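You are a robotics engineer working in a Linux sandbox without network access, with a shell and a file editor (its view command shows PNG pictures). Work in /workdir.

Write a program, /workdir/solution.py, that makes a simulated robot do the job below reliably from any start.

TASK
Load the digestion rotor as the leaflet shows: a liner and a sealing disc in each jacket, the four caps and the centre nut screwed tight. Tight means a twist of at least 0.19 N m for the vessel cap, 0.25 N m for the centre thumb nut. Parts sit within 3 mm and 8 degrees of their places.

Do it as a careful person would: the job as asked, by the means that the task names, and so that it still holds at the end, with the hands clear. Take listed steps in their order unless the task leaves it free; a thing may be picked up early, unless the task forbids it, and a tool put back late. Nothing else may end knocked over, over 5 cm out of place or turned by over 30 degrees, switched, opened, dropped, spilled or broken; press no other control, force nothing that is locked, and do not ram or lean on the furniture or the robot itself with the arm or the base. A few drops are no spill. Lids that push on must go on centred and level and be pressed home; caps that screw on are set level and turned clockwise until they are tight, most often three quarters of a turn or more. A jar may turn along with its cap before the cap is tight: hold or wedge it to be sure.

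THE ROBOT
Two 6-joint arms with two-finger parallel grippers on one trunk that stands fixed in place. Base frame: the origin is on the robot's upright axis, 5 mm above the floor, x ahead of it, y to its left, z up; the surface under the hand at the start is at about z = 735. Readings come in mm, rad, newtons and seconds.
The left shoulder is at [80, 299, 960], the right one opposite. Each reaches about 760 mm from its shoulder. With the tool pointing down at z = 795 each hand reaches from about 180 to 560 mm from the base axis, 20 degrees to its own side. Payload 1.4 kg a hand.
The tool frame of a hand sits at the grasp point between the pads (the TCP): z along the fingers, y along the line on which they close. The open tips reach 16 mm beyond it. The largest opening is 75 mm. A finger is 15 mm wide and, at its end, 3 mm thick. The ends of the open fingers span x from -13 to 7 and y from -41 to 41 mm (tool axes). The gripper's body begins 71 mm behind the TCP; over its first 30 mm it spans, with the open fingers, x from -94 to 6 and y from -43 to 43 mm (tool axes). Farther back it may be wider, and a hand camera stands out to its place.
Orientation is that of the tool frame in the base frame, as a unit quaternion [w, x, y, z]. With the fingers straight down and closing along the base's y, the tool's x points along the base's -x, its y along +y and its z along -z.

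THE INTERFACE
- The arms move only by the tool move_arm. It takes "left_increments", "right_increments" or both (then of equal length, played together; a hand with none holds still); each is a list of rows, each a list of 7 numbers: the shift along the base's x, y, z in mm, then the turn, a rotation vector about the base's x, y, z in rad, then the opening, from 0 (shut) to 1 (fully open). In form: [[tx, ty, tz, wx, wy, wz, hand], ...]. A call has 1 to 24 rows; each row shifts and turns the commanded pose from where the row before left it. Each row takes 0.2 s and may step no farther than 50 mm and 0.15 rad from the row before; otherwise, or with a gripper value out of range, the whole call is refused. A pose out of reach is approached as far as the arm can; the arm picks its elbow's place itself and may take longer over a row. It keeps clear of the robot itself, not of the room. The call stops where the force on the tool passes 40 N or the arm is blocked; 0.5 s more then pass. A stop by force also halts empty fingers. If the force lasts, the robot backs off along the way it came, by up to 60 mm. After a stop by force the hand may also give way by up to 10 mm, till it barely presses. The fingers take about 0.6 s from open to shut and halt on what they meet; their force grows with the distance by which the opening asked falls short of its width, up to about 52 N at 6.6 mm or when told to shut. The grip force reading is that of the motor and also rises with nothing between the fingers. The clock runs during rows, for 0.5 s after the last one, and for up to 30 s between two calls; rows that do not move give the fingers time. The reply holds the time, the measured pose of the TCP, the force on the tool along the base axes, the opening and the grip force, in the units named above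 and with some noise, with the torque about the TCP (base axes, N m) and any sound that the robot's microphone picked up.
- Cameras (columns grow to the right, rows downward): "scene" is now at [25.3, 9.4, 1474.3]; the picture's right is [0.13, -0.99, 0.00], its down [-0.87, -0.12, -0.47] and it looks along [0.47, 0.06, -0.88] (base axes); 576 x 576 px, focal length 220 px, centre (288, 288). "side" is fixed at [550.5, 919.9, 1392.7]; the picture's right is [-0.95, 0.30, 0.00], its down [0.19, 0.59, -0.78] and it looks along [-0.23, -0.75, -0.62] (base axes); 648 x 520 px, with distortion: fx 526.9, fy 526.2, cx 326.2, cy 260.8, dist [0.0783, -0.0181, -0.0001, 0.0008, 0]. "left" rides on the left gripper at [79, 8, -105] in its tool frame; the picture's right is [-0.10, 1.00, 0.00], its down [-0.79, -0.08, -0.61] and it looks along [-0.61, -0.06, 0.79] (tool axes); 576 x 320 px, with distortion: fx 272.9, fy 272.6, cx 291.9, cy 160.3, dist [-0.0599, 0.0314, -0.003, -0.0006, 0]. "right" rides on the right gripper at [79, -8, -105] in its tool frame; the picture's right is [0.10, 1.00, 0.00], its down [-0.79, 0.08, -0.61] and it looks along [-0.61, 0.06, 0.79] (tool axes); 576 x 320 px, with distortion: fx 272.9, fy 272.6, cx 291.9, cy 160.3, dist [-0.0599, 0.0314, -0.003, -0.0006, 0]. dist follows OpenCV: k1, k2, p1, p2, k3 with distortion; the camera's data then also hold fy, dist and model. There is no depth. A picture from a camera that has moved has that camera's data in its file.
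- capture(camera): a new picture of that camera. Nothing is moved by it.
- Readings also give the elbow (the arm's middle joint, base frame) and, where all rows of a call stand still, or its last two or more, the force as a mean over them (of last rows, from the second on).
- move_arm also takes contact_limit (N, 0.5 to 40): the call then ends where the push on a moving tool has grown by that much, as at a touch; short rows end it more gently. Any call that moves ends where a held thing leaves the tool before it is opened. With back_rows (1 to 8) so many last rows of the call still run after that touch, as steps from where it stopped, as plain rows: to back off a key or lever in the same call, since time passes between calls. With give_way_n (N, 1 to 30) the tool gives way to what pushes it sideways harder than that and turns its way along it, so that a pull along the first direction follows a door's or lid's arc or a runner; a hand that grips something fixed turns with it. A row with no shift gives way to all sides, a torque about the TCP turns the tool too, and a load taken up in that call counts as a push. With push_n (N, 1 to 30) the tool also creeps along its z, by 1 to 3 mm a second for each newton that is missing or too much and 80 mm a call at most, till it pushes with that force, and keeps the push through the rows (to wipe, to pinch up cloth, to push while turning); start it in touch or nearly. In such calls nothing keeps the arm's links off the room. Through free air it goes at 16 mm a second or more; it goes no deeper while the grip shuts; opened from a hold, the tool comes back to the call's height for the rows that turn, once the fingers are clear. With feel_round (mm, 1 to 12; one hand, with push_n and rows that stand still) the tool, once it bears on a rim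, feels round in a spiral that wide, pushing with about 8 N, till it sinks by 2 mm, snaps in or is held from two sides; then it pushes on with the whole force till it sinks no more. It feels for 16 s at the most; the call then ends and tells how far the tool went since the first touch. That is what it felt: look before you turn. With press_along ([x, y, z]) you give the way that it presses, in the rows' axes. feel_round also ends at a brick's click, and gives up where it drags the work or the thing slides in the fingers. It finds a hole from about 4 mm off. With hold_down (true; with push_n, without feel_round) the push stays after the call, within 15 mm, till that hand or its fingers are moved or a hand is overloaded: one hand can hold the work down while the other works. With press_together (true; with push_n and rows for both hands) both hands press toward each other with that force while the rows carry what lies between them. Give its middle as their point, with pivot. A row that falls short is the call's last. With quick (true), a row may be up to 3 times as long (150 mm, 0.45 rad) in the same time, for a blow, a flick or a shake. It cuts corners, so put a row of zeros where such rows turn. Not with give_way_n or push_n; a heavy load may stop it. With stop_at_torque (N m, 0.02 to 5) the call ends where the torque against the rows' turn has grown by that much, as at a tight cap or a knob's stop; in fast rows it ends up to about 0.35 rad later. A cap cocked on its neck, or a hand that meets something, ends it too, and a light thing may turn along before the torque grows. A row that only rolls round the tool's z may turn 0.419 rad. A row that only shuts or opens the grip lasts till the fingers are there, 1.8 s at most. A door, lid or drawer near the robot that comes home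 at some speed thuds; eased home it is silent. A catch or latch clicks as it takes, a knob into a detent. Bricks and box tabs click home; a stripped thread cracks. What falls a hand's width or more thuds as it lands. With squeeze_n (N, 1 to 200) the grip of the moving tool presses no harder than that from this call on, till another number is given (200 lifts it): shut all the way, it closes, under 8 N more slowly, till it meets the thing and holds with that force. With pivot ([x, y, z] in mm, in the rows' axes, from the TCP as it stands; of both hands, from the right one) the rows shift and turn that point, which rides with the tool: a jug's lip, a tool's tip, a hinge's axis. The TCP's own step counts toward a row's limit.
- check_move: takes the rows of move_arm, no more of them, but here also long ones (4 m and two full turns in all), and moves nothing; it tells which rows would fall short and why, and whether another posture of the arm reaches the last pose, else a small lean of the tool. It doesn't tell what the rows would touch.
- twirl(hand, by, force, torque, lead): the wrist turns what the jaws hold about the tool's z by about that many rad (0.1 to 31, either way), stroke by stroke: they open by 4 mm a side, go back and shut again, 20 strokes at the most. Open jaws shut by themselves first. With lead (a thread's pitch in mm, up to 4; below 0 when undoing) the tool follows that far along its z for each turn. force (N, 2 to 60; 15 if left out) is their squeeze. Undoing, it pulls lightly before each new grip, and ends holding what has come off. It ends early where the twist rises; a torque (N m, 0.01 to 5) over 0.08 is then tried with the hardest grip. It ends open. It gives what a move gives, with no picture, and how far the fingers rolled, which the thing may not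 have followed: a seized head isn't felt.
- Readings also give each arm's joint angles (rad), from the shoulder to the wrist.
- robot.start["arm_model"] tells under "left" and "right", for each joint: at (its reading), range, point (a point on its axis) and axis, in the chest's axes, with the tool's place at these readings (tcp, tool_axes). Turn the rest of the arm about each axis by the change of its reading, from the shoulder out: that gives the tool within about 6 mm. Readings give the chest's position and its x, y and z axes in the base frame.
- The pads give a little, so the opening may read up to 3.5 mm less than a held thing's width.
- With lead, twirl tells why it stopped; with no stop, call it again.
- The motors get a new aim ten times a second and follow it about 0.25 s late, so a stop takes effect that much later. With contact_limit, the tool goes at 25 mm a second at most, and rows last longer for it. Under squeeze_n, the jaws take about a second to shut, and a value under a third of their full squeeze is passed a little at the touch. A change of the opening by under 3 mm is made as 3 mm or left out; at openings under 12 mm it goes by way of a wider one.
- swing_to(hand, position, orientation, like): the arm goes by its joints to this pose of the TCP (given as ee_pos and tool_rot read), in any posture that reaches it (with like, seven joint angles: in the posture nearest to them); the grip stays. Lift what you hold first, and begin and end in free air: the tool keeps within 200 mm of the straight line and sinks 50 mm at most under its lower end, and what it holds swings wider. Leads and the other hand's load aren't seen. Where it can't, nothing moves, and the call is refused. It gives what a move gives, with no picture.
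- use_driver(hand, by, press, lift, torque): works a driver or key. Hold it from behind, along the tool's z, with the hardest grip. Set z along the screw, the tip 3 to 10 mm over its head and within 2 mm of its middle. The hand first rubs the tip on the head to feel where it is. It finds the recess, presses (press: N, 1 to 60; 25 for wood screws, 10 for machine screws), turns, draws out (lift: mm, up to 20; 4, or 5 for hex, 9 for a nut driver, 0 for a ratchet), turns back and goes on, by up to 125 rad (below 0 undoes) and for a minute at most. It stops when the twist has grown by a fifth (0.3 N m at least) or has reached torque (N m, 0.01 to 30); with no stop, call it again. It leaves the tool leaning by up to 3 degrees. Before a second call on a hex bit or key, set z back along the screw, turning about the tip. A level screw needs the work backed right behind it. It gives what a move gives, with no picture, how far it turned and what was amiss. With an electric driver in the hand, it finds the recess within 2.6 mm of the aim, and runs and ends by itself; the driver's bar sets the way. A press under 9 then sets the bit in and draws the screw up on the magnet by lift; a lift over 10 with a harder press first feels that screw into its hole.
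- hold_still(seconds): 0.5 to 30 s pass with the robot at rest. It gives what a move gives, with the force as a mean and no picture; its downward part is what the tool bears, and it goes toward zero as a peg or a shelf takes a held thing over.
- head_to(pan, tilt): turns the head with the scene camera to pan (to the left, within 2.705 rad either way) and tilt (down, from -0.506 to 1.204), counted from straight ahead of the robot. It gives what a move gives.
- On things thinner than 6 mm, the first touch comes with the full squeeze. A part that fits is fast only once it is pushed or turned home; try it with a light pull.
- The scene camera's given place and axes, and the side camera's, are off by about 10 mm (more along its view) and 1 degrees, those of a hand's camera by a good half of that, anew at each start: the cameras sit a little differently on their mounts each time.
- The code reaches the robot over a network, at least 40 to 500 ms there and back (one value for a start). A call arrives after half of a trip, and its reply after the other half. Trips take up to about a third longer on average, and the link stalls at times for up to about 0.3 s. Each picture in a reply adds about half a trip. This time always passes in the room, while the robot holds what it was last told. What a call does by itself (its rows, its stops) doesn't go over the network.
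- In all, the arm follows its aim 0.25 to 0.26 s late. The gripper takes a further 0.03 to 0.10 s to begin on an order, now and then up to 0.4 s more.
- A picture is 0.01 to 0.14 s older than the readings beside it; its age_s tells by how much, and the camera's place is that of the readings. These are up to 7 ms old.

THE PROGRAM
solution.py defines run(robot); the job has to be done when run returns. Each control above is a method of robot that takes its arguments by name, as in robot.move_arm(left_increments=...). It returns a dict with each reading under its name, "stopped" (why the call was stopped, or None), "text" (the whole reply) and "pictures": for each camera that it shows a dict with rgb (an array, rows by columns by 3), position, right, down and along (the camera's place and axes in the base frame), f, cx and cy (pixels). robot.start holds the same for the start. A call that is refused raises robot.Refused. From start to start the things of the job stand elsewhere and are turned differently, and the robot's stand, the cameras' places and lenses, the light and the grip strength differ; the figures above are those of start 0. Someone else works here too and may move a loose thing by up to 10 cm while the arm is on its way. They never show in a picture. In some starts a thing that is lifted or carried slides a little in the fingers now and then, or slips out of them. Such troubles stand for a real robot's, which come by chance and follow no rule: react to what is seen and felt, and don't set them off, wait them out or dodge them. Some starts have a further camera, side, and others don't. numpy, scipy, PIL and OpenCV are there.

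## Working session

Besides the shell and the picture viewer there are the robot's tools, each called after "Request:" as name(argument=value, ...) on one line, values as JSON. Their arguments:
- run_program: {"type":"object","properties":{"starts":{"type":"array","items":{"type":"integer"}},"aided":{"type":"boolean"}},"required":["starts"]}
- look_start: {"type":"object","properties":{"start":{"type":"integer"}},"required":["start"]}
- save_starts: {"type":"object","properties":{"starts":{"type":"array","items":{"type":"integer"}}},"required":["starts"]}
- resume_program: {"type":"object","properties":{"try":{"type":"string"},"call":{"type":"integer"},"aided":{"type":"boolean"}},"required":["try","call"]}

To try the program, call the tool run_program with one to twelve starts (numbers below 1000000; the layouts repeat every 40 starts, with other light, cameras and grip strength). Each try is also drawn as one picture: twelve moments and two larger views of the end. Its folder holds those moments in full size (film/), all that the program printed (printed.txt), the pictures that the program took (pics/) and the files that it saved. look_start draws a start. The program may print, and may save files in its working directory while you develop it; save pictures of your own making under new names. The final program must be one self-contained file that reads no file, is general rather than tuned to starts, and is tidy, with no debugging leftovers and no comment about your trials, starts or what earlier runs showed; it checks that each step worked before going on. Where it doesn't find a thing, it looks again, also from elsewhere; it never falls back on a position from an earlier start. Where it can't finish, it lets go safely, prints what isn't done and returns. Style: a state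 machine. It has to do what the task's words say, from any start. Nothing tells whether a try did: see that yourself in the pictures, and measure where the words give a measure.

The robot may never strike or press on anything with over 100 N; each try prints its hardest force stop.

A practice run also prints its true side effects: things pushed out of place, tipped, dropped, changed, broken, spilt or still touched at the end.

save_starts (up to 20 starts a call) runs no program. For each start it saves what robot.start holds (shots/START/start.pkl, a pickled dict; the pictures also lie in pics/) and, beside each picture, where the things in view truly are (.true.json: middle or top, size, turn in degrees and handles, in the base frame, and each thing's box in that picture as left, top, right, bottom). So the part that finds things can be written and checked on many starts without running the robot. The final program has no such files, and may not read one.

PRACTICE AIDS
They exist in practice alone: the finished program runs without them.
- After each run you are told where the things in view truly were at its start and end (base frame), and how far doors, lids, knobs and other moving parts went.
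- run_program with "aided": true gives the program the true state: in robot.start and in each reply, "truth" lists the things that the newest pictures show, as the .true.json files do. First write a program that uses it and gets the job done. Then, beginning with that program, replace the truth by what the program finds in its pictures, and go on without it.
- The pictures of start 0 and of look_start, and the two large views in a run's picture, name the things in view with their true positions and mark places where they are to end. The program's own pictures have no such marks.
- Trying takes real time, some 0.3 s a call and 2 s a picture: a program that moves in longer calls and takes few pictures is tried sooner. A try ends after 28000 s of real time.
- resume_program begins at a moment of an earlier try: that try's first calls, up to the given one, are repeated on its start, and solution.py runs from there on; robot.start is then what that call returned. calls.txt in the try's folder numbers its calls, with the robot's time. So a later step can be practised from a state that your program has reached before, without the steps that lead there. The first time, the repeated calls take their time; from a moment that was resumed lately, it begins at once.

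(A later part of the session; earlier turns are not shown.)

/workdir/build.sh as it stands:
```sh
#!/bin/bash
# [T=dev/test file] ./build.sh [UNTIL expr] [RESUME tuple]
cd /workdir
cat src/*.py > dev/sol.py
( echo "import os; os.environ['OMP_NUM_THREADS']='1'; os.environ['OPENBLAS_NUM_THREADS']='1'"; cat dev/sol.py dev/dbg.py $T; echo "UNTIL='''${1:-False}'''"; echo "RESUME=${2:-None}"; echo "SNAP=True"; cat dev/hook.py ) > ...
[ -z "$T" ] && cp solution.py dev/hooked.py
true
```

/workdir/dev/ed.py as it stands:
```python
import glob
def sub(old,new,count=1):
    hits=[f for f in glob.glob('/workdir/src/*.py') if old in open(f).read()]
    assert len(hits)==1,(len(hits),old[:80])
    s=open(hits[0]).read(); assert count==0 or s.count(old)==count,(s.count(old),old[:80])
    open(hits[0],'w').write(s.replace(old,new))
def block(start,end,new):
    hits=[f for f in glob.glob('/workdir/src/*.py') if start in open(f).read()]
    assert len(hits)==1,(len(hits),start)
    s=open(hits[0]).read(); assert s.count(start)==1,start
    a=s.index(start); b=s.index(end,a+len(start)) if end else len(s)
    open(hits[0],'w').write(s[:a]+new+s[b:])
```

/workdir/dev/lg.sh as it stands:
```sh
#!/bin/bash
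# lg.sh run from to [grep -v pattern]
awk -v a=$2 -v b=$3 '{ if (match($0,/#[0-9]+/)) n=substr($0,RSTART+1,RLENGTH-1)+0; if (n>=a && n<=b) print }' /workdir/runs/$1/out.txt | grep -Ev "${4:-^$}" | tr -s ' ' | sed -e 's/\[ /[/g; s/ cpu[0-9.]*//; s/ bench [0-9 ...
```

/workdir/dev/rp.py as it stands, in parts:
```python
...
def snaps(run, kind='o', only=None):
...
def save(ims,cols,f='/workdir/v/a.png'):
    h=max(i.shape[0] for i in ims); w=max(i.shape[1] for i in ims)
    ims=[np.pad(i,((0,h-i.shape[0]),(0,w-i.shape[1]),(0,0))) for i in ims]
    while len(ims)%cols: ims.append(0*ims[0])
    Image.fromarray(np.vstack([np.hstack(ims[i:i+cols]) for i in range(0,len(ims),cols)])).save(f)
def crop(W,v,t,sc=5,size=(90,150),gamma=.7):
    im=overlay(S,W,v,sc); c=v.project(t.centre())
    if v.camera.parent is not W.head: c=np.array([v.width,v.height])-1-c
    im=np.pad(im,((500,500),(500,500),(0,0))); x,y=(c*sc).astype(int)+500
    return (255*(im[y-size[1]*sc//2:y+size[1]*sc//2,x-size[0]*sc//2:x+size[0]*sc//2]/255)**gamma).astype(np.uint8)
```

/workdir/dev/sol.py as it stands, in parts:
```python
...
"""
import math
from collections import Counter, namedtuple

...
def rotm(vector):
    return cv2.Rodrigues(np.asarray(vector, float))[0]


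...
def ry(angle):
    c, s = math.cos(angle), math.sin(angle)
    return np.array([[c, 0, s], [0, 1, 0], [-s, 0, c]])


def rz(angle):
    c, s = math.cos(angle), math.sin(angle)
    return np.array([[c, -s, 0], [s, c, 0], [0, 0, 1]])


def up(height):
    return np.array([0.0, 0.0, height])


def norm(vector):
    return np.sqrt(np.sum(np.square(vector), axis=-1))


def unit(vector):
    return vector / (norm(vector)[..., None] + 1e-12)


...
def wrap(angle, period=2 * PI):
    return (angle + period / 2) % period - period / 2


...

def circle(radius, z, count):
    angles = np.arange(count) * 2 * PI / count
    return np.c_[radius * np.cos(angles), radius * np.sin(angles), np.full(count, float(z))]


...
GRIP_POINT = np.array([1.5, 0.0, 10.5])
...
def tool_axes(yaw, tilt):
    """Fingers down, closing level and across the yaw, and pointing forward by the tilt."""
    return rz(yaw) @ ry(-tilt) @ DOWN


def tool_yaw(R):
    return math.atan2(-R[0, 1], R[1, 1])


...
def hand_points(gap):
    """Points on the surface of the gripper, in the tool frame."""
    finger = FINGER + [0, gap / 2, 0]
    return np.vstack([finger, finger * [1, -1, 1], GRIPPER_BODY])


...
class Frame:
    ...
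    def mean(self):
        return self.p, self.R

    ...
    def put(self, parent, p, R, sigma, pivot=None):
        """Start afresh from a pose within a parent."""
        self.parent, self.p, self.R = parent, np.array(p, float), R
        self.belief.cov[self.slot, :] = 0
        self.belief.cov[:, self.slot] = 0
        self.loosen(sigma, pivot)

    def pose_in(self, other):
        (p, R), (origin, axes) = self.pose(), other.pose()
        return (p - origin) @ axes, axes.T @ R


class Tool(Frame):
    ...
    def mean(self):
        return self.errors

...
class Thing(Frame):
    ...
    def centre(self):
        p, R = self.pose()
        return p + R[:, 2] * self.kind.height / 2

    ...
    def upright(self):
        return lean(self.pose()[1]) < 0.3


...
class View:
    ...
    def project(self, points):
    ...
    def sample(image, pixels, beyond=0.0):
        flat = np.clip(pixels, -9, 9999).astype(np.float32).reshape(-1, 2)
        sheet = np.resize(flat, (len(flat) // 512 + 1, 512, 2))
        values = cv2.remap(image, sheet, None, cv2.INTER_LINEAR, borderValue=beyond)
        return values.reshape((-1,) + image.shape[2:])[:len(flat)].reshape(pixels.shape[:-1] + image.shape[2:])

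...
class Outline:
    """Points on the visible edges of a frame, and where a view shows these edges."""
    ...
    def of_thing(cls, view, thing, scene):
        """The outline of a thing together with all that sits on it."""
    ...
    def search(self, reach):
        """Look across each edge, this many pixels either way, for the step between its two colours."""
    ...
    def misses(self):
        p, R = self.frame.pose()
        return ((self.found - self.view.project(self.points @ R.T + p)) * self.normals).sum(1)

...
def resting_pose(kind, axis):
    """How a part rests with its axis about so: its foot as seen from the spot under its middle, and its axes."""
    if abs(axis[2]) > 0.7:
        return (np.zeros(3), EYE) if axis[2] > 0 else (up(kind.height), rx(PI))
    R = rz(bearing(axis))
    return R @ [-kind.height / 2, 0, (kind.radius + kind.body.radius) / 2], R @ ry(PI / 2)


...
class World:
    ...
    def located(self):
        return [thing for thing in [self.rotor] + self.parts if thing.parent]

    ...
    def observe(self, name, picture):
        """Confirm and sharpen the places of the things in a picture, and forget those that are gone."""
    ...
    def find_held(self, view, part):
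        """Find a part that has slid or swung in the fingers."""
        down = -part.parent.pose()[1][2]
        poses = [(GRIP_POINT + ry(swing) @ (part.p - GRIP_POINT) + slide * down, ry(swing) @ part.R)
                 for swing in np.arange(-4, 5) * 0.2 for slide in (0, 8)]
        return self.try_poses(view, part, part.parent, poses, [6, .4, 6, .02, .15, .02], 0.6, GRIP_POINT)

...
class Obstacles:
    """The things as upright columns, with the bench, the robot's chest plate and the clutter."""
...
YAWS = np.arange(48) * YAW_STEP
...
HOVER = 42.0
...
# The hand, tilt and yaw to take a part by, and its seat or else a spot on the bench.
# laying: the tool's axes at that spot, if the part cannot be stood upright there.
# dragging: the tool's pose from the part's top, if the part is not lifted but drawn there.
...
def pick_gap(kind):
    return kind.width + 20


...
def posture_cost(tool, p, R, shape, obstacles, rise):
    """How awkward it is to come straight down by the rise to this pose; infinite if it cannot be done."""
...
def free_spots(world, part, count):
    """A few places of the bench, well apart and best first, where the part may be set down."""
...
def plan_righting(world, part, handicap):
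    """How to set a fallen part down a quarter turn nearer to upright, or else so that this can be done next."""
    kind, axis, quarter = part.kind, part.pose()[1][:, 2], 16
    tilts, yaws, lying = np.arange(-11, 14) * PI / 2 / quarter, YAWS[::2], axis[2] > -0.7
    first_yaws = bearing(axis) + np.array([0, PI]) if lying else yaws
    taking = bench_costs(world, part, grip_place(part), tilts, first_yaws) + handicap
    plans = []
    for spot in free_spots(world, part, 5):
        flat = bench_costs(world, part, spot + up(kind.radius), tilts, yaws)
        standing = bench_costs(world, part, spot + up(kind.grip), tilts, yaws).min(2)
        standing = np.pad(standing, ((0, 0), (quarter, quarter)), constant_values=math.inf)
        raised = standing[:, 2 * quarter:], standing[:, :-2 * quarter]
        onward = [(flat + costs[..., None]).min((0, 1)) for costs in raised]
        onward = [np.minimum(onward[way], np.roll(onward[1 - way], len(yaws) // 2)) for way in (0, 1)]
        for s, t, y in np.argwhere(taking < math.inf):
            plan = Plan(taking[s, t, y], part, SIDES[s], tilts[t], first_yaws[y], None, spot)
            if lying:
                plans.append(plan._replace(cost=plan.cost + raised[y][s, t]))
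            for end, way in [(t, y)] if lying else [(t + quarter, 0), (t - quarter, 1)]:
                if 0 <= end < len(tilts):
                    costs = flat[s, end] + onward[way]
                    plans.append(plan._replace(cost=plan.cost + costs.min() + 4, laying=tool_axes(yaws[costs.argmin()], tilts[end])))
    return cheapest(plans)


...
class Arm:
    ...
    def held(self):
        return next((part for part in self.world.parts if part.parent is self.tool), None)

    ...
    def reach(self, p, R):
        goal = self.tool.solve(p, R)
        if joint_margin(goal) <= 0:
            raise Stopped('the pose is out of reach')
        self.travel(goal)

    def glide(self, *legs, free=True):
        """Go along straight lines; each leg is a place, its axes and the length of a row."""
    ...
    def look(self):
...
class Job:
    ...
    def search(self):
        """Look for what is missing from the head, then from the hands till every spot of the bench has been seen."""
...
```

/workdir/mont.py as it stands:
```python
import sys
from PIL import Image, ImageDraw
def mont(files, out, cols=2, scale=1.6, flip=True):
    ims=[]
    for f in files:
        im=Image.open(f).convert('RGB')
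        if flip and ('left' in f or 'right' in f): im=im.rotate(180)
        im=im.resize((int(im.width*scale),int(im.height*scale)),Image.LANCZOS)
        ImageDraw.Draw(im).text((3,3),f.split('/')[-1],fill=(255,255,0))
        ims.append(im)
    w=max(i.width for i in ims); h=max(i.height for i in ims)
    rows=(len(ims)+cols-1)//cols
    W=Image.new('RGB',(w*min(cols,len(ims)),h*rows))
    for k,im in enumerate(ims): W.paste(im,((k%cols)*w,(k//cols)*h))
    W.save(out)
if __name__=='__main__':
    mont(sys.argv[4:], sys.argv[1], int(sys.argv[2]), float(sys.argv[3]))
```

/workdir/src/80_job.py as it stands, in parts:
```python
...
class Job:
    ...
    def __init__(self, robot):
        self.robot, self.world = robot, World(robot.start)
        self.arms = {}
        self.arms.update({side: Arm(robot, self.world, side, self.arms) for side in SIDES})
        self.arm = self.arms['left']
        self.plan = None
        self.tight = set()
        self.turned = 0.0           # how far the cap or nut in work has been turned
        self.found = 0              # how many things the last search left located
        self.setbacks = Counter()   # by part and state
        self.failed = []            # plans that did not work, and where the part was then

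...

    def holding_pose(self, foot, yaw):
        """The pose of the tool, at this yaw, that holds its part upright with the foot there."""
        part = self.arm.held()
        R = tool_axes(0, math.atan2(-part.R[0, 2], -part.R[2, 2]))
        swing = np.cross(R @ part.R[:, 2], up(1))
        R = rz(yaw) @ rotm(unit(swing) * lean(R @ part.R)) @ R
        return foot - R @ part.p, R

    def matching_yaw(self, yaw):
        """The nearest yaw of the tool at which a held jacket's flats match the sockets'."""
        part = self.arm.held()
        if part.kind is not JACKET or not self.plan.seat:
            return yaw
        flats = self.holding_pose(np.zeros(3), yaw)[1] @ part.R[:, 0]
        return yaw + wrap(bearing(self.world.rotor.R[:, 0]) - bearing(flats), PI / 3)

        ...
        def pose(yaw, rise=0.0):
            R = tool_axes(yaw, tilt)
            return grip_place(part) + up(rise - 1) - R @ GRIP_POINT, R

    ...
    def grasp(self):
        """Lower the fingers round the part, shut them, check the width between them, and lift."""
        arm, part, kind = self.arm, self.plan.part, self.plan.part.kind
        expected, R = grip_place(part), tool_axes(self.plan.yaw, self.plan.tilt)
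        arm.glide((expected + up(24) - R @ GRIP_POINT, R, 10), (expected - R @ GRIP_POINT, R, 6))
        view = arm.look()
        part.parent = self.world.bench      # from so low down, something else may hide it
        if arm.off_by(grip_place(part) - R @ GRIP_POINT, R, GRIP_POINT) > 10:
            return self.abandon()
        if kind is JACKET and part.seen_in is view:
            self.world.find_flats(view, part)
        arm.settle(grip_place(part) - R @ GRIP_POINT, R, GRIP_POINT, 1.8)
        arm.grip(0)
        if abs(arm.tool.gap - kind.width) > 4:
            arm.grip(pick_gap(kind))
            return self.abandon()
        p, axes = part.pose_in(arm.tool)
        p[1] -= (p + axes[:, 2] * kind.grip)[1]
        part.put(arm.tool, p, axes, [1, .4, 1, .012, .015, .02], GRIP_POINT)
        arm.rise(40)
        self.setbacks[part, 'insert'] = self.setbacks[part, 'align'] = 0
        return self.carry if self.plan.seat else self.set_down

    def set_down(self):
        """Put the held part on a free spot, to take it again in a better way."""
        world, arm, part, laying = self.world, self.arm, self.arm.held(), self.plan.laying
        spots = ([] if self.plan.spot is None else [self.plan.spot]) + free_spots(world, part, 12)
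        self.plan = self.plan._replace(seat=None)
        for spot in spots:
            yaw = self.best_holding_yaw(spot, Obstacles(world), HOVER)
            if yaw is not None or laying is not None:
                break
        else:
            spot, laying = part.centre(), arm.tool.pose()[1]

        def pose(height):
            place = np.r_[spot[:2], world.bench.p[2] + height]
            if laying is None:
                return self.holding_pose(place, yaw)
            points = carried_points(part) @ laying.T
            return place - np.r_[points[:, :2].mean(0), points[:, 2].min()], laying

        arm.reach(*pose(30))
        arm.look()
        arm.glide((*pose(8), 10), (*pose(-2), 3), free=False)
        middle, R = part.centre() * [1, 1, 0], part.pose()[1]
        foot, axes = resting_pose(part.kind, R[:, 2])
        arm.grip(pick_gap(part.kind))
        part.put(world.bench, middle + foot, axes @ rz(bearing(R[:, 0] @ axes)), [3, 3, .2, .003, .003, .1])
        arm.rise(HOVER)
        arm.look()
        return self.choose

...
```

```bash
cd /workdir/dev && cat > e72.py <<'EOF'
from ed import *
sub('''def circle(radius, z, count):''','''def swing(a, b):
    """The least rotation that turns one direction into another."""
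    axis = np.cross(a, b)
    return rotm(unit(axis) * math.atan2(norm(axis), a @ b))


def circle(radius, z, count):''')
sub('''        poses = [(GRIP_POINT + ry(swing) @ (part.p - GRIP_POINT) + slide * down, ry(swing) @ part.R)
                 for swing in np.arange(-4, 5) * 0.2 for slide in (0, 8)]''','''        poses = [(GRIP_POINT + ry(angle) @ (part.p - GRIP_POINT) + slide * down, ry(angle) @ part.R)
                 for angle in np.arange(-4, 5) * 0.2 for slide in (0, 8)]''')
block('''    def holding_pose(self, foot, yaw):''','''    def matching_yaw(''','''    def upright_tilt(self):
        """The tilt of the tool at which its part is upright."""
        axis = self.arm.held().R[:, 2]
        return math.atan2(-axis[0], -axis[2])

    def holding_pose(self, foot, yaw):
        """The pose of the tool, at this yaw, that holds its part upright with the foot there."""
        part, R = self.arm.held(), tool_axes(yaw, self.upright_tilt())
        R = swing(R @ part.R[:, 2], up(1)) @ R
        return foot - R @ part.p, R

    def leaving_pose(self):
        """A pose of the tool that rests its part on the bench: as planned, or else upright, or else as it was taken."""
        world, plan, part = self.world, self.plan, self.arm.held()
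        spots = ([] if plan.spot is None else [plan.spot]) + free_spots(world, part, 12)
        ways = ([plan.laying] if plan.laying else []) + [(None, self.upright_tilt()), (None, plan.tilt)]
        obstacles, shape = Obstacles(world), hand_points(pick_gap(part.kind))
        least, best = math.inf, None
        for rank, ((wanted, tilt), spot) in enumerate(itertools.product(ways, spots)):
            for yaw in YAWS if least > 2 * rank + 10 else []:
                R = tool_axes(yaw, tilt)
                foot, axes = resting_pose(part.kind, R @ part.R[:, 2])
                R = swing(R @ part.R[:, 2], axes[:, 2]) @ R
                p = spot + foot - R @ part.p
                cost = 2 * rank + posture_cost(self.arm.tool, p, R, shape, obstacles, HOVER)
                cost += 0 if wanted is None else 8 * abs(wrap(yaw - wanted))
                if cost < least:
                    least, best = cost, (p, R)
        return best or self.taken_at

''')
sub('''import math
from collections''','''import itertools
import math
from collections''')
sub('''        self.turned = 0.0           # how far''','''        self.taken_at = None        # the tool's pose when it took the part
        self.turned = 0.0           # how far''')
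sub('''        p, axes = part.pose_in(arm.tool)
''','''        self.taken_at, (p, axes) = arm.tool.pose(), part.pose_in(arm.tool)
''')
block('''        world, arm, part, laying = self.world''','''        middle, R = part.centre() * [1, 1, 0]''','''        arm, part, (p, R) = self.arm, self.arm.held(), self.leaving_pose()
        self.plan = self.plan._replace(seat=None)
        arm.reach(p + up(30), R)
        lowest = part.centre()[2] - arm.tool.pose()[0][2]
        arm.look()
        arm.glide((p + up(8), R, 10), (p - up(2), R, 3), free=False)
''')
sub('''laying=tool_axes(yaws[costs.argmin()], tilts[end])))''','''laying=(yaws[costs.argmin()], tilts[end])))''')
sub('''# laying: the tool's axes at that spot,''','''# laying: the tool's yaw and tilt at that spot,''')
EOF
python e72.py; grep -n "def set_down" -A20 ../src/80_job.py
```

```text
457:    def set_down(self):
458-        """Put the held part on a free spot, to take it again in a better way."""
459-        arm, part, (p, R) = self.arm, self.arm.held(), self.leaving_pose()
460-        self.plan = self.plan._replace(seat=None)
461-        arm.reach(p + up(30), R)
462-        lowest = part.centre()[2] - arm.tool.pose()[0][2]
463-        arm.look()
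464-        arm.glide((p + up(8), R, 10), (p - up(2), R, 3), free=False)
465-        middle, R = part.centre() * [1, 1, 0], part.pose()[1]
466-        foot, axes = resting_pose(part.kind, R[:, 2])
467-        arm.grip(pick_gap(part.kind))
468-        part.put(world.bench, middle + foot, axes @ rz(bearing(R[:, 0] @ axes)), [3, 3, .2, .003, .003, .1])
469-        arm.rise(HOVER)
470-        arm.look()
471-        return self.choose
472-
473-    def carry(self):
474-        arm, seat, kind = self.arm, self.plan.seat, self.plan.part.kind
475-        rise = kind.entry - kind.seat + 22
476-        yaw = self.best_holding_yaw(self.place_of(seat), self.around(kind, seat.base), rise)
477-        if yaw is None:
```

```bash
cd /workdir/dev && cat > e73.py <<'EOF'
from ed import *
block('''    def leaving_pose(self):''','''    def matching_yaw(''','''    def leaving_pose(self, spot, R):
        """The pose of the tool, with about these axes, at which its part rests on a spot of the bench."""
        part = self.arm.held()
        foot, axes = resting_pose(part.kind, R @ part.R[:, 2])
        R = swing(R @ part.R[:, 2], axes[:, 2]) @ R
        return spot + foot - R @ part.p, R

    def plan_leaving(self):
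        """A spot and the tool's axes to leave its part with: as planned, or else upright, or else as it was taken."""
        world, plan, part = self.world, self.plan, self.arm.held()
        spots = ([] if plan.spot is None else [plan.spot]) + free_spots(world, part, 12)
        ways = ([plan.laying] if plan.laying else []) + [(None, self.upright_tilt()), (None, plan.tilt)]
        obstacles, shape = Obstacles(world), hand_points(pick_gap(part.kind))
        least, best = math.inf, (np.r_[part.centre()[:2], world.bench.p[2]], self.arm.tool.pose()[1])
        for rank, ((wanted, tilt), spot) in enumerate(itertools.product(ways, spots)):
            for yaw in YAWS if least > 2 * rank + 10 else []:
                R = tool_axes(yaw, tilt)
                cost = 2 * rank + posture_cost(self.arm.tool, *self.leaving_pose(spot, R), shape, obstacles, HOVER)
                cost += 0 if wanted is None else 8 * abs(wrap(yaw - wanted))
                if cost < least:
                    least, best = cost, (spot, R)
        return best

''')
sub('''        self.taken_at = None        # the tool's pose when it took the part
''','')
sub('''        self.taken_at, (p, axes) = arm.tool.pose(), part.pose_in(arm.tool)
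''','''        p, axes = part.pose_in(arm.tool)
''')
block('''        arm, part, (p, R) = self.arm''','''        middle, R = part.centre() * [1, 1, 0]''','''        arm, part, (spot, R) = self.arm, self.arm.held(), self.plan_leaving()
        self.plan = self.plan._replace(seat=None)
        arm.reach(*self.leaving_pose(spot + up(30), R))
        arm.look()
        arm.glide((*self.leaving_pose(spot + up(8), R), 10), (*self.leaving_pose(spot - up(2), R), 3), free=False)
''')
sub('''        part.put(world.bench, middle + foot''','''        part.put(self.world.bench, middle + foot''')
EOF
python e73.py; cd ..; ./build.sh "spy.n>2200"; cd dev; cat > q3.py <<'EOF'
from rp import *
import time
for run in sorted(glob.glob('/workdir/runs/031*')):
  seen=set()
  for n,j,e in snaps(run.split('/')[-1],'s'):
    if e!='set_down' or (run.endswith('138') and n>250): continue
    L=j.plan.laying
    if L is not None: j.plan=j.plan._replace(laying=(tool_yaw(L),math.atan2((rz(-tool_yaw(L))@L[:,2])[0],-L[2,2])))
    t0=time.time(); spot,R=j.plan_leaving(); p,R2=j.leaving_pose(spot,R); part=j.arm.held()
    print(run[-8:],n,part.kind.name,j.plan.spot,spot,j.plan.laying and np.round(j.plan.laying,2).tolist(),'%.2f'%tool_yaw(R),(R2@part.R[:,2]).round(2),'%.1fs'%(time.time()-t0),'cost %.1f'%posture_cost(j.arm.tool,p,R2,hand_points(pick_gap(part.kind)),Obstacles(j.world),HOVER))
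EOF
python q3.py
```

```text
start116 198 liner [430.   90.  737.6] [430.   90.  737.6] None -0.52 [-0. -0.  1.] 0.0s cost 0.0
start116 611 cap [355.  105.  742.9] [355.  105.  742.9] None 1.05 [ 0. -0.  1.] 0.0s cost 3.0
start134 499 cap [310.   30.  746.7] [310.   30.  746.7] None 0.92 [-0.  0.  1.] 0.0s cost 0.0
start135 109 jacket [445.  330.  747.6] [445.  330.  747.6] None -0.00 [-0.  0.  1.] 0.0s cost 0.0
start135 214 liner [325.  -75.  747.5] [325.  -75.  747.5] None -1.05 [-0. -0.  1.] 0.0s cost 0.0
start135 639 cap [325.  135.  750.2] [325.  135.  750.2] None 1.05 [-0.  0.  1.] 0.0s cost 4.6
start138 250 liner [ 385.  -225.   736.8] [ 385.  -225.   736.8] [-1.31, 0.69] -1.18 [ 0.4 -0.9  0. ] 0.0s cost 4.2
start139 650 centre nut None [340.    0.  739.5] None -0.79 [0. 0. 1.] 0.0s cost 0.0
start140 230 liner [385.  180.  742.9] [385.  180.  742.9] None -0.39 [-0. -0.  1.] 0.0s cost 0.0
start140 691 cap [ 310.  -150.   744.5] [ 310.  -150.   744.5] [1.57, -0.69] 1.70 [ 0.1 -1.   0. ] 0.0s cost 0.3
start140 707 cap [370.  165.  744.5] [370.  165.  744.5] None 1.05 [ 0. -0.  1.] 0.0s cost 0.0
start143 77 jacket [385.  210.  732.3] [385.  210.  732.3] None -0.26 [-0. -0.  1.] 0.0s cost 0.0
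start143 113 jacket [385. 210. 732.] [385. 210. 732.] None -0.26 [-0. -0.  1.] 0.0s cost 0.0
start143 224 liner [ 355.  -105.   732.5] [ 355.  -105.   732.5] None -0.92 [-0. -0.  1.] 0.0s cost 0.0
start143 505 cap [355.  120.  733.9] [355.  120.  733.9] None 0.92 [-0.  0.  1.] 0.0s cost 0.0
start143 661 cap [355.  120.  734.1] [355.  120.  734.1] None 0.92 [-0.  0.  1.] 0.0s cost 0.0
start154 28 sealing disc [370.   0. 741.] [370.   0. 741.] None -0.65 [0. 0. 1.] 0.0s cost 3.6
start154 143 jacket [ 310. -210.  745.] [ 310. -210.  745.] None -1.05 [0. 0. 1.] 0.0s cost 0.0
start154 244 liner [ 325.  -105.   745.3] [ 325.  -105.   745.3] None -0.92 [0. 0. 1.] 0.0s cost 0.0
_start88 77 sealing disc [400.   45.  740.2] [400.   45.  740.2] None 0.79 [ 0. -0.  1.] 0.0s cost 3.2
_start88 158 jacket [ 355.  -225.   737.1] [ 355.  -225.   737.1] None -1.05 [-0. -0.  1.] 0.0s cost 0.1
```

```bash
cd /workdir && for a in "135 313 322" "143 231 236" "143 492 496" "88 83 88" "88 143 149" "88 229 233" "89 150 154"; do set -- $a; echo "--- $1"; dev/lg.sh 031_start$1 $2 $3 | grep -v " move \|truth\|^==" | cut -c1-170; done
```

```text
--- 135
 #313 look scene rotor [508.2 87.1] 1.617 r77 s98 j78 j83 j100 c100 c100 c100 c100 d100 n100
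 #317 look right rotor [508. 87.] 1.614 r86 j91 j61 j88 !d[369. 118.] GONE d
 #318 look scene rotor [508. 87.] 1.614 c100 c100 !c[559. -308.] GONE c
 #321 look scene rotor [507.9 87.2] 1.616 r81 s98 j80 j83 j94 j99 c100 c100 c100 n100
 found cap[559. -308. -0.] s1.00 lean0 sealing disc[282. 149. -0.] s1.00 lean0 missing []
 #322 look scene rotor [507.8 87.2] 1.616 r81 s98 j81 j83 j94 j99 c100 c99 c100 c100 d100 n100
--- 143
 #231 look left rotor [535.6 155.5] 1.656 s86 c99 c89 c100 c96 l100
 #232 look scene rotor [535.3 155.4] 1.654 r81 j90 j74 j77 j92 c63 c99 c100 d100 !d[518. 387.] GONE d
 #235 look scene rotor [535.4 155.2] 1.655 r84 s98 j90 j89 j77 j93 c100 c99 c100 c100 d100 d100 d100 l93 n100
 found sealing disc[518. 387. 0.] s1.00 lean0 missing []
 #236 look scene rotor [535.4 155.1] 1.656 r84 s98 j90 j88 j75 j92 c100 c99 c100 c100 d100 d100 d100 d100 l95 n100
--- 143
 #492 look right rotor [533.7 155.3] 1.644 r86 j87 j85 c91
 SEATED cap True -0.8 -0.2 -0.5 lean 0.5 sup 0.86
 #493 look scene rotor [534.3 154.3] 1.639 r89 j89 j99 n100 !c[605. -297.] GONE c
 #496 look scene rotor [534.3 154.7] 1.639 r86 s98 j91 j82 j97 j97 c100 n100
 found cap[605. -298. -0.] s1.00 lean0 missing []
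--- 88
 #83 look right rotor [547.5 -55.7] -1.618 r84 j95 j83 j83 d74 d77 l93 l71 l65
 #84 look scene rotor [547.8 -55.6] -1.618 r88 s95 j99 j100 j99 j91 c69 d99 d100 l99 l100 l100 l99 !c[564. -343.] !c[534. -468.] GONE c GONE c
 #87 look scene rotor [547.9 -55.5] -1.618 r95 s96 j99 j99 j97 j92 c100 c100 d100 d99 d100 d100 l99 l100 l100 l99 n98
 found cap[535. -468. -0.] s1.00 lean0 cap[564. -343. -0.] s1.00 lean0 missing []
 #88 look scene rotor [548. -55.5] -1.618 r94 s96 j99 j99 j97 j91 c100 c100 c100 c100 d100 d99 d100 d99 l99 l100 l100 l99 n100
--- 88
 #143 look left rotor [549.5 -56.3] -1.624 r94 j95 j99 c100 c100 l100 n93
 SEATED jacket True -0.1 -0.2 -0.4 lean 0.4 sup 0.96
 #144 look scene rotor [549.5 -56.2] -1.624 r87 s96 j83 c99 c100 c100 c100 d100 d100 d100 d100 n97 !j[553. 418.] !l[664. 402.] GONE l
 #147 look scene rotor [549.5 -56.1] -1.623 r85 s96 j99 j78 j79 j92 c100 c100 c100 c100 d100 d100 d100 d99 l100 l100 l100 n98
 found liner[663. 403. -0.] s1.00 lean0 missing []
 #148 look scene rotor [549.5 -56.1] -1.622 r87 s96 j100 j76 j82 j90 c100 c99 c100 c100 d100 d100 d100 d100 l99 l100 l100 l100 n100
--- 88
 #229 look left rotor [549.3 -55.4] -1.622 r95 s71 j98 j97 j98 j98 c99
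 SEATED jacket True -0.2 0.0 -0.6 lean 0.9 sup 0.98
 #230 look scene rotor [549.3 -55.7] -1.620 r83 s96 j88 j83 j79 c99 c99 c100 c99 d100 d100 d99 d100 n100 !l[663. 403.] GONE l
 #233 look scene rotor [549.5 -55.8] -1.620 r83 s97 j85 j79 j79 j78 c99 c99 c100 c100 d100 d100 d99 d100 l100 l100 l100 n100
 found liner[662. 403. -0.] s1.00 lean0 missing []
--- 89
 #150 look left rotor [416. 12.8] -1.652 r77 s84 j87 c100 c99 c97 l87
 SEATED jacket True 0.1 -0.2 -0.4 lean 0.6 sup 0.87
 #151 look scene rotor [416.1 12.5] -1.650 r87 s97 j76 j91 c100 c100 c100 d98 d99 d99 l94 l100 l99 !j[592. 354.] GONE j
 #154 look scene rotor [416.2 12.3] -1.651 r87 s99 j75 j92 j90 c100 c100 c99 c99 d100 d99 d99 l99 l99 l98 l100
 found jacket[591. 354. -0.] s0.91 lean0 missing []
```

```bash
cd /workdir && dev/lg.sh 031_start89 337 370 | cut -c1-150
```

```text
 #337 look scene rotor [416. 11.7] -1.654 r88 j83 c100
 truth [374.0, -20.0, 846.0] [0.1 4.1 1.1] yaw 98.0 -0.5 tilt 0
== #337 t550 w655 approach sealing disc 12 [193.1 -21.9 739.2] left cost 4.0 tilt -0.40 yaw -0.13 
 #338 move r n22 t557 p [231.4 -512.7 1061.3] e [1.9 1.1 2.6] [5 -5 -5 0 3 -2] F [2 -1 0] Tz 0.06 gap 41.3
 #339 move l n24 t563 p [220.1 -41.2 919.6] e [18.8 -22.3 109. ] [0 -325 2 5 13 -4] F [-1 4 -1] Tz -0.08 gap 52.0
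 #340 move l n5 t565 p [200.8 -18.6 812.5] e [-0.4 0.3 1.9] [-5 -7 1 4 10 1] F [0 0 0] Tz -0.02 gap 52.0
 #341 look left rotor [416. 11.7] -1.654 d100 n87
 truth [195.0, -20.0, 749.0] [1.8 0.9 0.8] yaw -103.0 -24.9 tilt 0
== #341 t565 w665 grasp sealing disc 12 [193.2 -20.9 739.2] left cost 4.0 tilt -0.40 yaw -0.13 
 #342 move l n6 t567 p [200.6 -15.7 768.2] e [0. 1.8 -0.5] [-1 1 0 5 9 -2] F [-1 0 2] Tz 0.01 gap 52.0
 #343 look left rotor [416. 11.7] -1.654 d99 n93
 truth [195.0, -20.0, 749.0] [1.4 0.2 0.8] yaw -103.0 -27.1 tilt 0
 #344 move l n2 t569 p [201. -15.6 768.5] e [0.5 1.9 -0.1] [0 0 0 5 9 -2] F [-1 0 0] Tz 0.02 gap 31.5
 #345 move l n5 t571 p [200.8 -15. 807. ] e [-0.4 0.2 -1.8] [0 2 5 -7 0 1] F [0 0 -4] Tz 0.02 gap 31.5
== #345 t571 w671 carry sealing disc 12 [193.4 -18.3 777.4] left cost 4.0 tilt -0.40 yaw -0.13 
 #346 move l n23 t576 p [460.2 58.8 892.8] e [-0.3 1.3 1. ] [0 4 -13 16 7 -2] F [-4 1 1] Tz -0.04 gap 31.5
== #346 t576 w677 align sealing disc 12 [457.3 48.7 868.2] left cost 4.0 tilt -0.40 yaw 1.18 
 #347 look left rotor [415.9 11.8] -1.653 r65 s100 j62 j57 c99 !j[-39. 39.]
 held [-0. -0. -0.1] lean 0.5 sup 1.00
 truth [456.0, 53.0, 879.0] [-0.7 5.2 2. ] yaw -28.0 -27.1 tilt 1
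 REL disc 0.1 -0.4 1.1 -0.4
 FINDHELD True 1.0
== #347 t576 w678 carry sealing disc 12 [459.9 55.1 870.7] left cost 4.0 tilt -0.40 yaw 1.18 
 #348 move l n10 t580 p [462.9 61.5 886.1] e [-0.4 0.3 -0.3] [-1 -9 11 -9 9 14] F [-5 0 1] Tz -0.03 gap 31.5
== #348 t580 w682 align sealing disc 12 [457.5 47.8 867. ] left cost 4.0 tilt -0.40 yaw 1.31 
 #349 look left rotor [415.3 11.7] -1.654 r84 s99 j84 j93 j86 j71 c100 c100 d69 n91
 held [1.4 -0.2 0.7] lean 1.6 sup 0.70
 truth [457.0, 50.0, 877.0] [-0.8 2.7 1.6] yaw -19.0 -26.0 tilt 34
 REL disc -2.8 -0.4 0.8 -0.4
 #350 move l n4 t582 p [462.3 59.8 869. ] e [0.5 -0.6 0.1] [-1 3 -5 3 -1 2] F [5 1 1] Tz -0.05 gap 31.5
 #351 look left rotor [415.2 11.3] -1.653 r81 s98 j82 j89 j85 j53 c99 d62
 held [1.4 -0.2 0.6] lean 1.3 sup 0.62
 truth [458.0, 50.0, 860.0] [-0.2 3.1 1.2] yaw -19.0 -25.8 tilt 32
 REL disc -2.5 -0.9 0.5 -0.4
== #351 t582 w687 insert sealing disc 12 [458.1 46.7 849.8] left cost 4.0 tilt -0.40 yaw 1.31 
 #352 move l n7 t585 p [460.9 58.9 860.8] e [-0.5 -0.8 7.6] [2 -9 5 8 -28 2] F [-8 0 3] Tz 0.01 gap 31.5
 #353 move l n3 t586 p [460.3 59.5 872.4] e [-0.6 0.6 -1.2] [1 2 3 0 -3 0] F [0 0 -2] Tz -0.02 gap 31.5
== #353 t586 w694 align sealing disc 12 [455.7 46.2 853. ] left cost 4.0 tilt -0.40 yaw 1.31 
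 #354 look left rotor [415. 11.7] -1.654 r81 s99 j80 j92 j85 c100 d71 !j[-39. 39.]
 held [1.3 -0.2 0.4] lean 2.7 sup 0.72
 truth [456.0, 49.0, 863.0] [-0.2 2.4 0.9] yaw -19.0 -26.0 tilt 33
 REL disc -2.9 -0.8 0.1 -0.4
 #355 move l n2 t588 p [460.6 60.2 870.4] e [-0.5 0.3 0.6] [1 2 -1 5 -6 -4] F [-5 0 -1] Tz 0.02 gap 31.5
 #356 look left rotor [415.1 11.6] -1.654 r82 s97 j83 j89 j82 j61 c100 d63
 held [1.2 -0.3 0.4] lean 1.6 sup 0.64
 truth [457.0, 51.0, 862.0] [-0.8 3.3 1.5] yaw -19.0 -25.6 tilt 30
 REL disc -2.3 -0.0 0.8 -0.4
== #356 t588 w698 insert sealing disc 12 [457.8 47.5 851.5] left cost 4.0 tilt -0.40 yaw 1.31 
 #357 move l n7 t591 p [461.1 58.2 861.7] e [0.2 -1.7 8.1] [-1 -11 -3 11 -17 2] F [6 2 3] Tz -0.06 gap 31.5
 #358 move l n3 t592 p [460.7 58.8 871.8] e [-0.4 0.6 -2.3] [2 9 -4 7 -3 -1] F [-1 0 -3] Tz 0.0 gap 31.5
== #358 t592 w705 align sealing disc 12 [456.7 46. 852. ] left cost 4.0 tilt -0.40 yaw 1.31 
 #359 look left rotor [415.1 11.8] -1.653 r81 s99 j79 j88 j81 j62 c98 d76
 held [1. -0.3 0.3] lean 2.3 sup 0.76
 truth [456.0, 49.0, 862.0] [-0.7 3. 1.3] yaw -19.0 -25.7 tilt 30
 REL disc -2.4 -0.2 0.5 -0.4
 #360 move l n2 t594 p [461.8 59.1 872. ] e [0.5 0.4 1.5] [2 0 -4 5 -3 -3] F [-1 0 -1] Tz 0.0 gap 31.5
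 #361 look left rotor [415.2 11.5] -1.654 r79 s99 j82 j86 j81 j55 c98 d73
 held [0.9 -0.3 0.5] lean 1.1 sup 0.74
 truth [458.0, 50.0, 862.0] [-0.4 3.3 1.7] yaw -19.0 -25.6 tilt 28
 REL disc -2.3 -0.6 0.9 -0.4
== #361 t594 w709 insert sealing disc 12 [458.4 46.6 851.3] left cost 4.0 tilt -0.40 yaw 1.31 
 #362 move l n7 t596 p [461.3 57.5 862. ] e [0.3 -0.8 7.7] [1 -11 -4 13 -14 -2] F [0 0 4] Tz -0.03 gap 31.5
 #363 move l n3 t598 p [462.2 57.6 874.7] e [0.8 0.2 -0.1] [1 -1 3 -8 0 0] F [0 1 -2] Tz -0.03 gap 31.5
== #363 t598 w715 align sealing disc 12 [458.3 44.8 854.1] left cost 4.0 tilt -0.40 yaw 1.31 
 #364 look left rotor [415.1 11.3] -1.654 r81 s99 j82 j86 j79 j57 c99 d79
 held [0.5 -0.3 0.4] lean 1.8 sup 0.79
 truth [458.0, 48.0, 865.0] [-0.4 2.8 2.2] yaw -20.0 -26.7 tilt 27
 REL disc -2.0 -0.4 1.5 -0.4
 #365 move l n2 t600 p [462.3 60.2 871.2] e [0.4 -0.6 0.5] [-1 0 -3 0 0 -1] F [-6 1 1] Tz -0.01 gap 31.5
 #366 look left rotor [415. 11.3] -1.654 r80 s98 j82 j85 j77 j67 c99 d77
 held [0.1 -0.3 1. ] lean 0.9 sup 0.77
 truth [458.0, 51.0, 862.0] [-0.9 3.3 3. ] yaw -20.0 -26.4 tilt 26
 REL disc -1.6 0.3 2.2 -0.4
== #366 t600 w719 insert sealing disc 12 [458.9 47.5 850. ] left cost 4.0 tilt -0.40 yaw 1.31 
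 #367 move l n6 t602 p [462.4 60.1 862.2] e [0.5 -0.9 6.8] [2 -7 -2 9 -20 2] F [2 1 4] Tz -0.02 gap 31.5
== #367 t602 w723 release sealing disc 12 [458.6 47.3 841.3] left cost 4.0 tilt -0.40 yaw 1.31 
 #368 move l n2 t604 p [462.1 59.7 863. ] e [0.3 -1.4 7.7] [1 -8 -3 11 -22 4] F [0 1 -1] Tz 0.01 gap 35.4
 #369 move l n2 t605 p [462.7 59.7 862.8] e [0.8 -1.3 7.4] [1 -9 -2 6 -22 4] F [5 1 -1] Tz -0.07 gap 41.3
 #370 move l n4 t607 p [463.1 59.4 892.9] e [0.4 -0.5 -0.3] [-1 0 1 -5 0 1] F [0 1 -2] Tz 0.0 gap 41.3
== #370 t607 w728 check sealing disc 12 [458.9 46.8 841.6] left cost 4.0 tilt -0.40 yaw 1.31 
```

```bash
cd /workdir && python mont.py v/a.png 2 1 runs/031_start89/v0343.jpg runs/031_start89/v0347.jpg runs/031_start89/v0349.jpg runs/031_start89/v0366.jpg 2>&1 || (cd dev; python mont.py ../v/a.png 2 1 ../runs/031_start89/v0343.jpg ../runs/031_start89/v0347.jpg ../runs/031_start89/v0349.jpg ../runs/031_start89/v0366.jpg); dev/lg.sh 031_start139 645 652 | cut -c1-150
```

```text
 #645 move l n2 t1109 p [507. -83.7 766.5] e [3.8 1.7 1.3] [7 -1 -1 -6 -2 2] F [-2 2 -1] Tz -0.03 gap 36.7
 #646 move l n6 t1111 p [507.6 -82.9 805.1] e [0.3 0.3 -1.8] [1 -1 12 -14 -1 -1] F [-2 2 -4] Tz 0.02 gap 36.7
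== #646 t1111 w1680 carry centre nut 17 [512.9 -83.2 777.5] left cost 0.2 tilt 0.60 yaw -0.65 
 #647 move l n12 t1114 p [469.3 127.3 947.2] e [-1. -1.4 0.7] [-3 1 -5 8 -1 4] F [5 -3 0] Tz 0.06 gap 36.7
== #647 t1114 w1684 align centre nut 17 [475.8 124.9 924.4] left cost 0.2 tilt 0.60 yaw -0.39 
 #648 look left rotor [477.1 127.1] 1.684 r94 s98 n53
 held [1.9 -0.2 0. ] lean 0.6 sup 0.53
 #649 move l n4 t1116 p [469.4 128.1 929.3] e [-1. -1.7 0.5] [-3 1 -5 7 -4 0] F [-4 2 0] Tz -0.04 gap 36.7
 #650 look left rotor [477. 126.9] 1.684 r91 s94 !n[12. -0.]
 held [1.9 -0.2 0. ] lean 0.3 sup 0.53
 FINDHELD False 0.5306863597884237
== #650 t1116 w1688 set_down centre nut 17 [476.7 126.8 907. ] left cost 0.2 tilt 0.60 yaw -0.39 
 #651 move l n12 t1120 p [335.6 3.4 796.8] e [0.6 1. 2. ] [4 -5 -5 14 -4 -3] F [0 0 3] Tz -0.04 gap 36.7
 #652 look left rotor [477.2 126.9] 1.685 r74 j58 n92
 held [1.9 -0.2 0.1] lean 0.4 sup 0.93
```

```bash
cd /workdir && python - <<'EOF'
import cv2,numpy as np
fs=['031_start89/v0347','031_start89/v0349','031_start139/v0648','031_start139/v0650']
ims=[cv2.imread('runs/%s.jpg'%f)[0:400,200:660] for f in fs]
ims=[cv2.resize(i,None,fx=1.5,fy=1.5) for i in ims]
cv2.imwrite('v/a.png',np.vstack([np.hstack(ims[:2]),np.hstack(ims[2:])]))
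EOF
```

```text
(no output)
```

View /workdir/v/a.png

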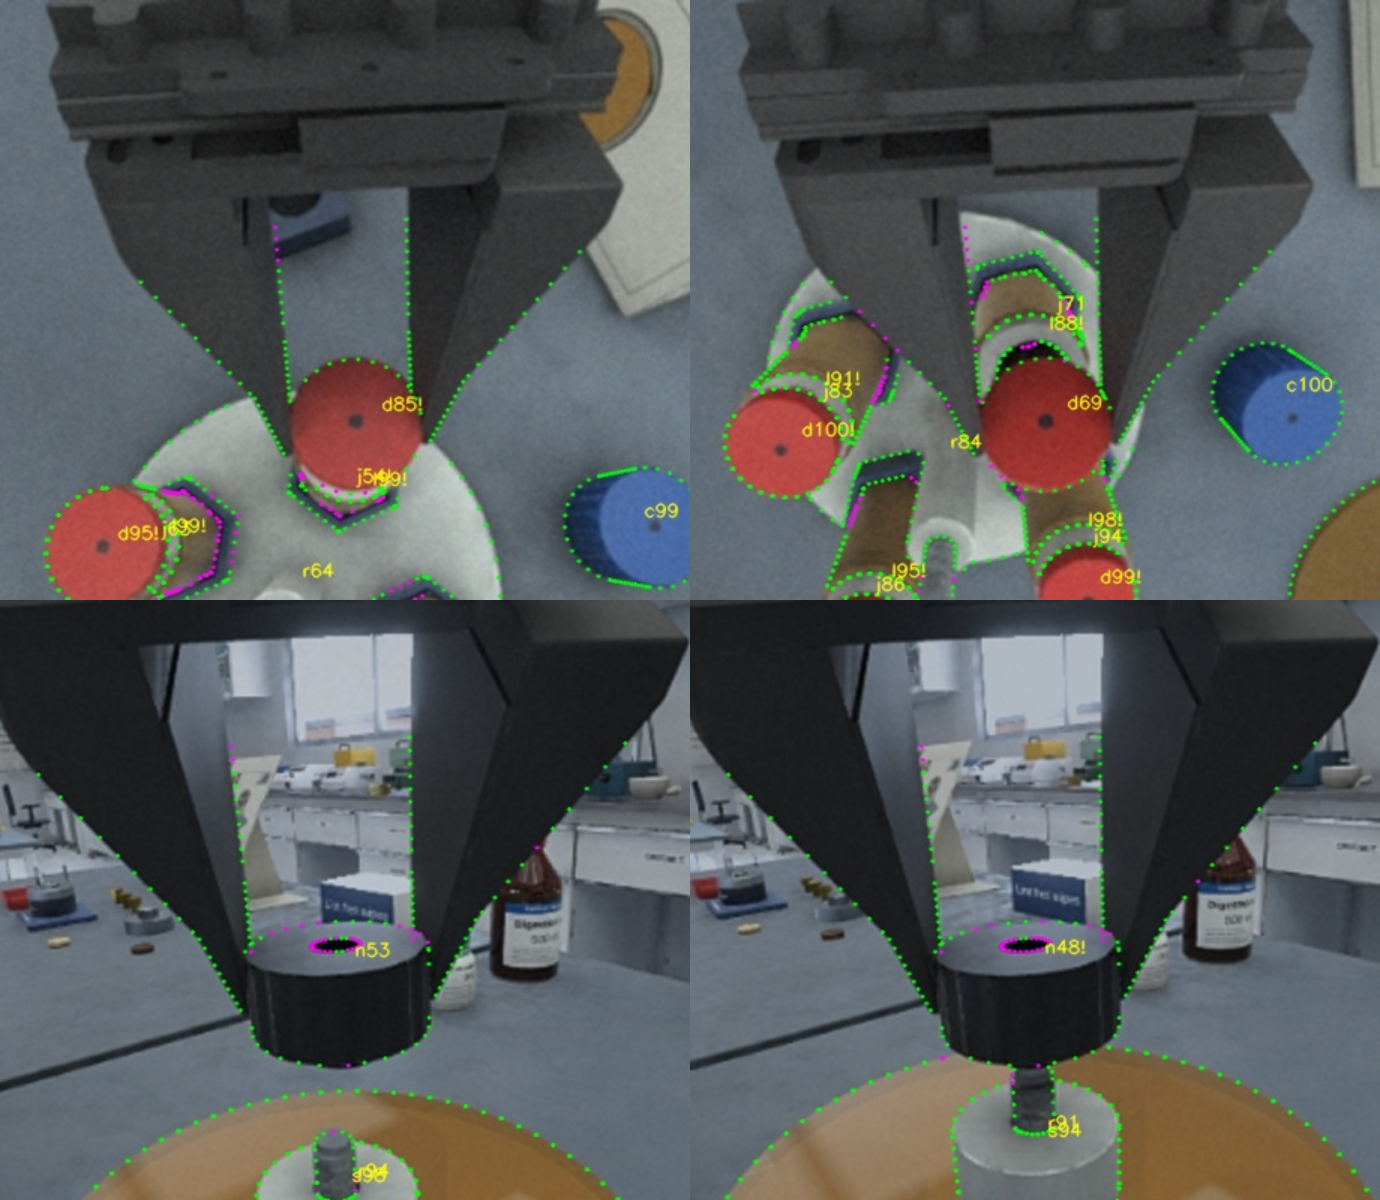

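```bash
cd /workdir/dev && cat > q4.py <<'EOF'
from rp import *
ims=[]
for run,ns in (('031_start139',[650,652]),('031_start88',range(955,965))):
  for n,j,e in snaps(run,'o',ns):
    W=j.world; part=j.arm.held()
    if not part: continue
    v=W.observe(e[0],e[1]); o=Outline.of_thing(v,part,W.located()); o.search(2)
    r=norm(o.points[:,:2]); 
    for name,m in (('bore',r<6),('toprim',(r>17)&(o.points[:,2]>23)),('rest',(r>6)&(o.points[:,2]<=23))):
        print(n,name,m.sum(),'trust %.2f miss %.2f'%(o.trust[m].mean(),abs(o.misses()[m]).mean()))
    p,R=part.pose(); print(v.sample(v.rgb,v.project(np.array([[0,0,24],[10,0,24],[0,10,24]])@R.T+p)))
    ims.append(crop(W,v,part,6,(80,70),1))
save(ims,3)
EOF
python q4.py
```

```text
650 bore 28 trust 0.11 miss 0.20
650 toprim 16 trust 0.21 miss 0.70
650 rest 15 trust 0.79 miss 0.36
[[  5.    6.3   7.6]
 [105.9 113.7 125.2]
 [ 90.5  98.6 108.5]]
652 bore 28 trust 0.99 miss 0.12
652 toprim 16 trust 0.72 miss 0.48
652 rest 17 trust 0.71 miss 0.35
[[ 0.   0.   0.5]
 [79.5 86.2 92.6]
 [76.9 83.5 90.9]]
961 bore 28 trust 0.01 miss 1.83
961 toprim 14 trust 0.08 miss 1.68
961 rest 16 trust 0.41 miss 1.45
[[102.1 102.3  94.7]
 [175.7 176.3 168.1]
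 [111.8 111.2 101.7]]
963 bore 28 trust 1.00 miss 0.19
963 toprim 12 trust 0.82 miss 0.20
963 rest 22 trust 0.90 miss 0.31
[[ 3.8  3.8  4.7]
 [42.8 44.9 46.3]
 [39.1 41.3 42.7]]
```

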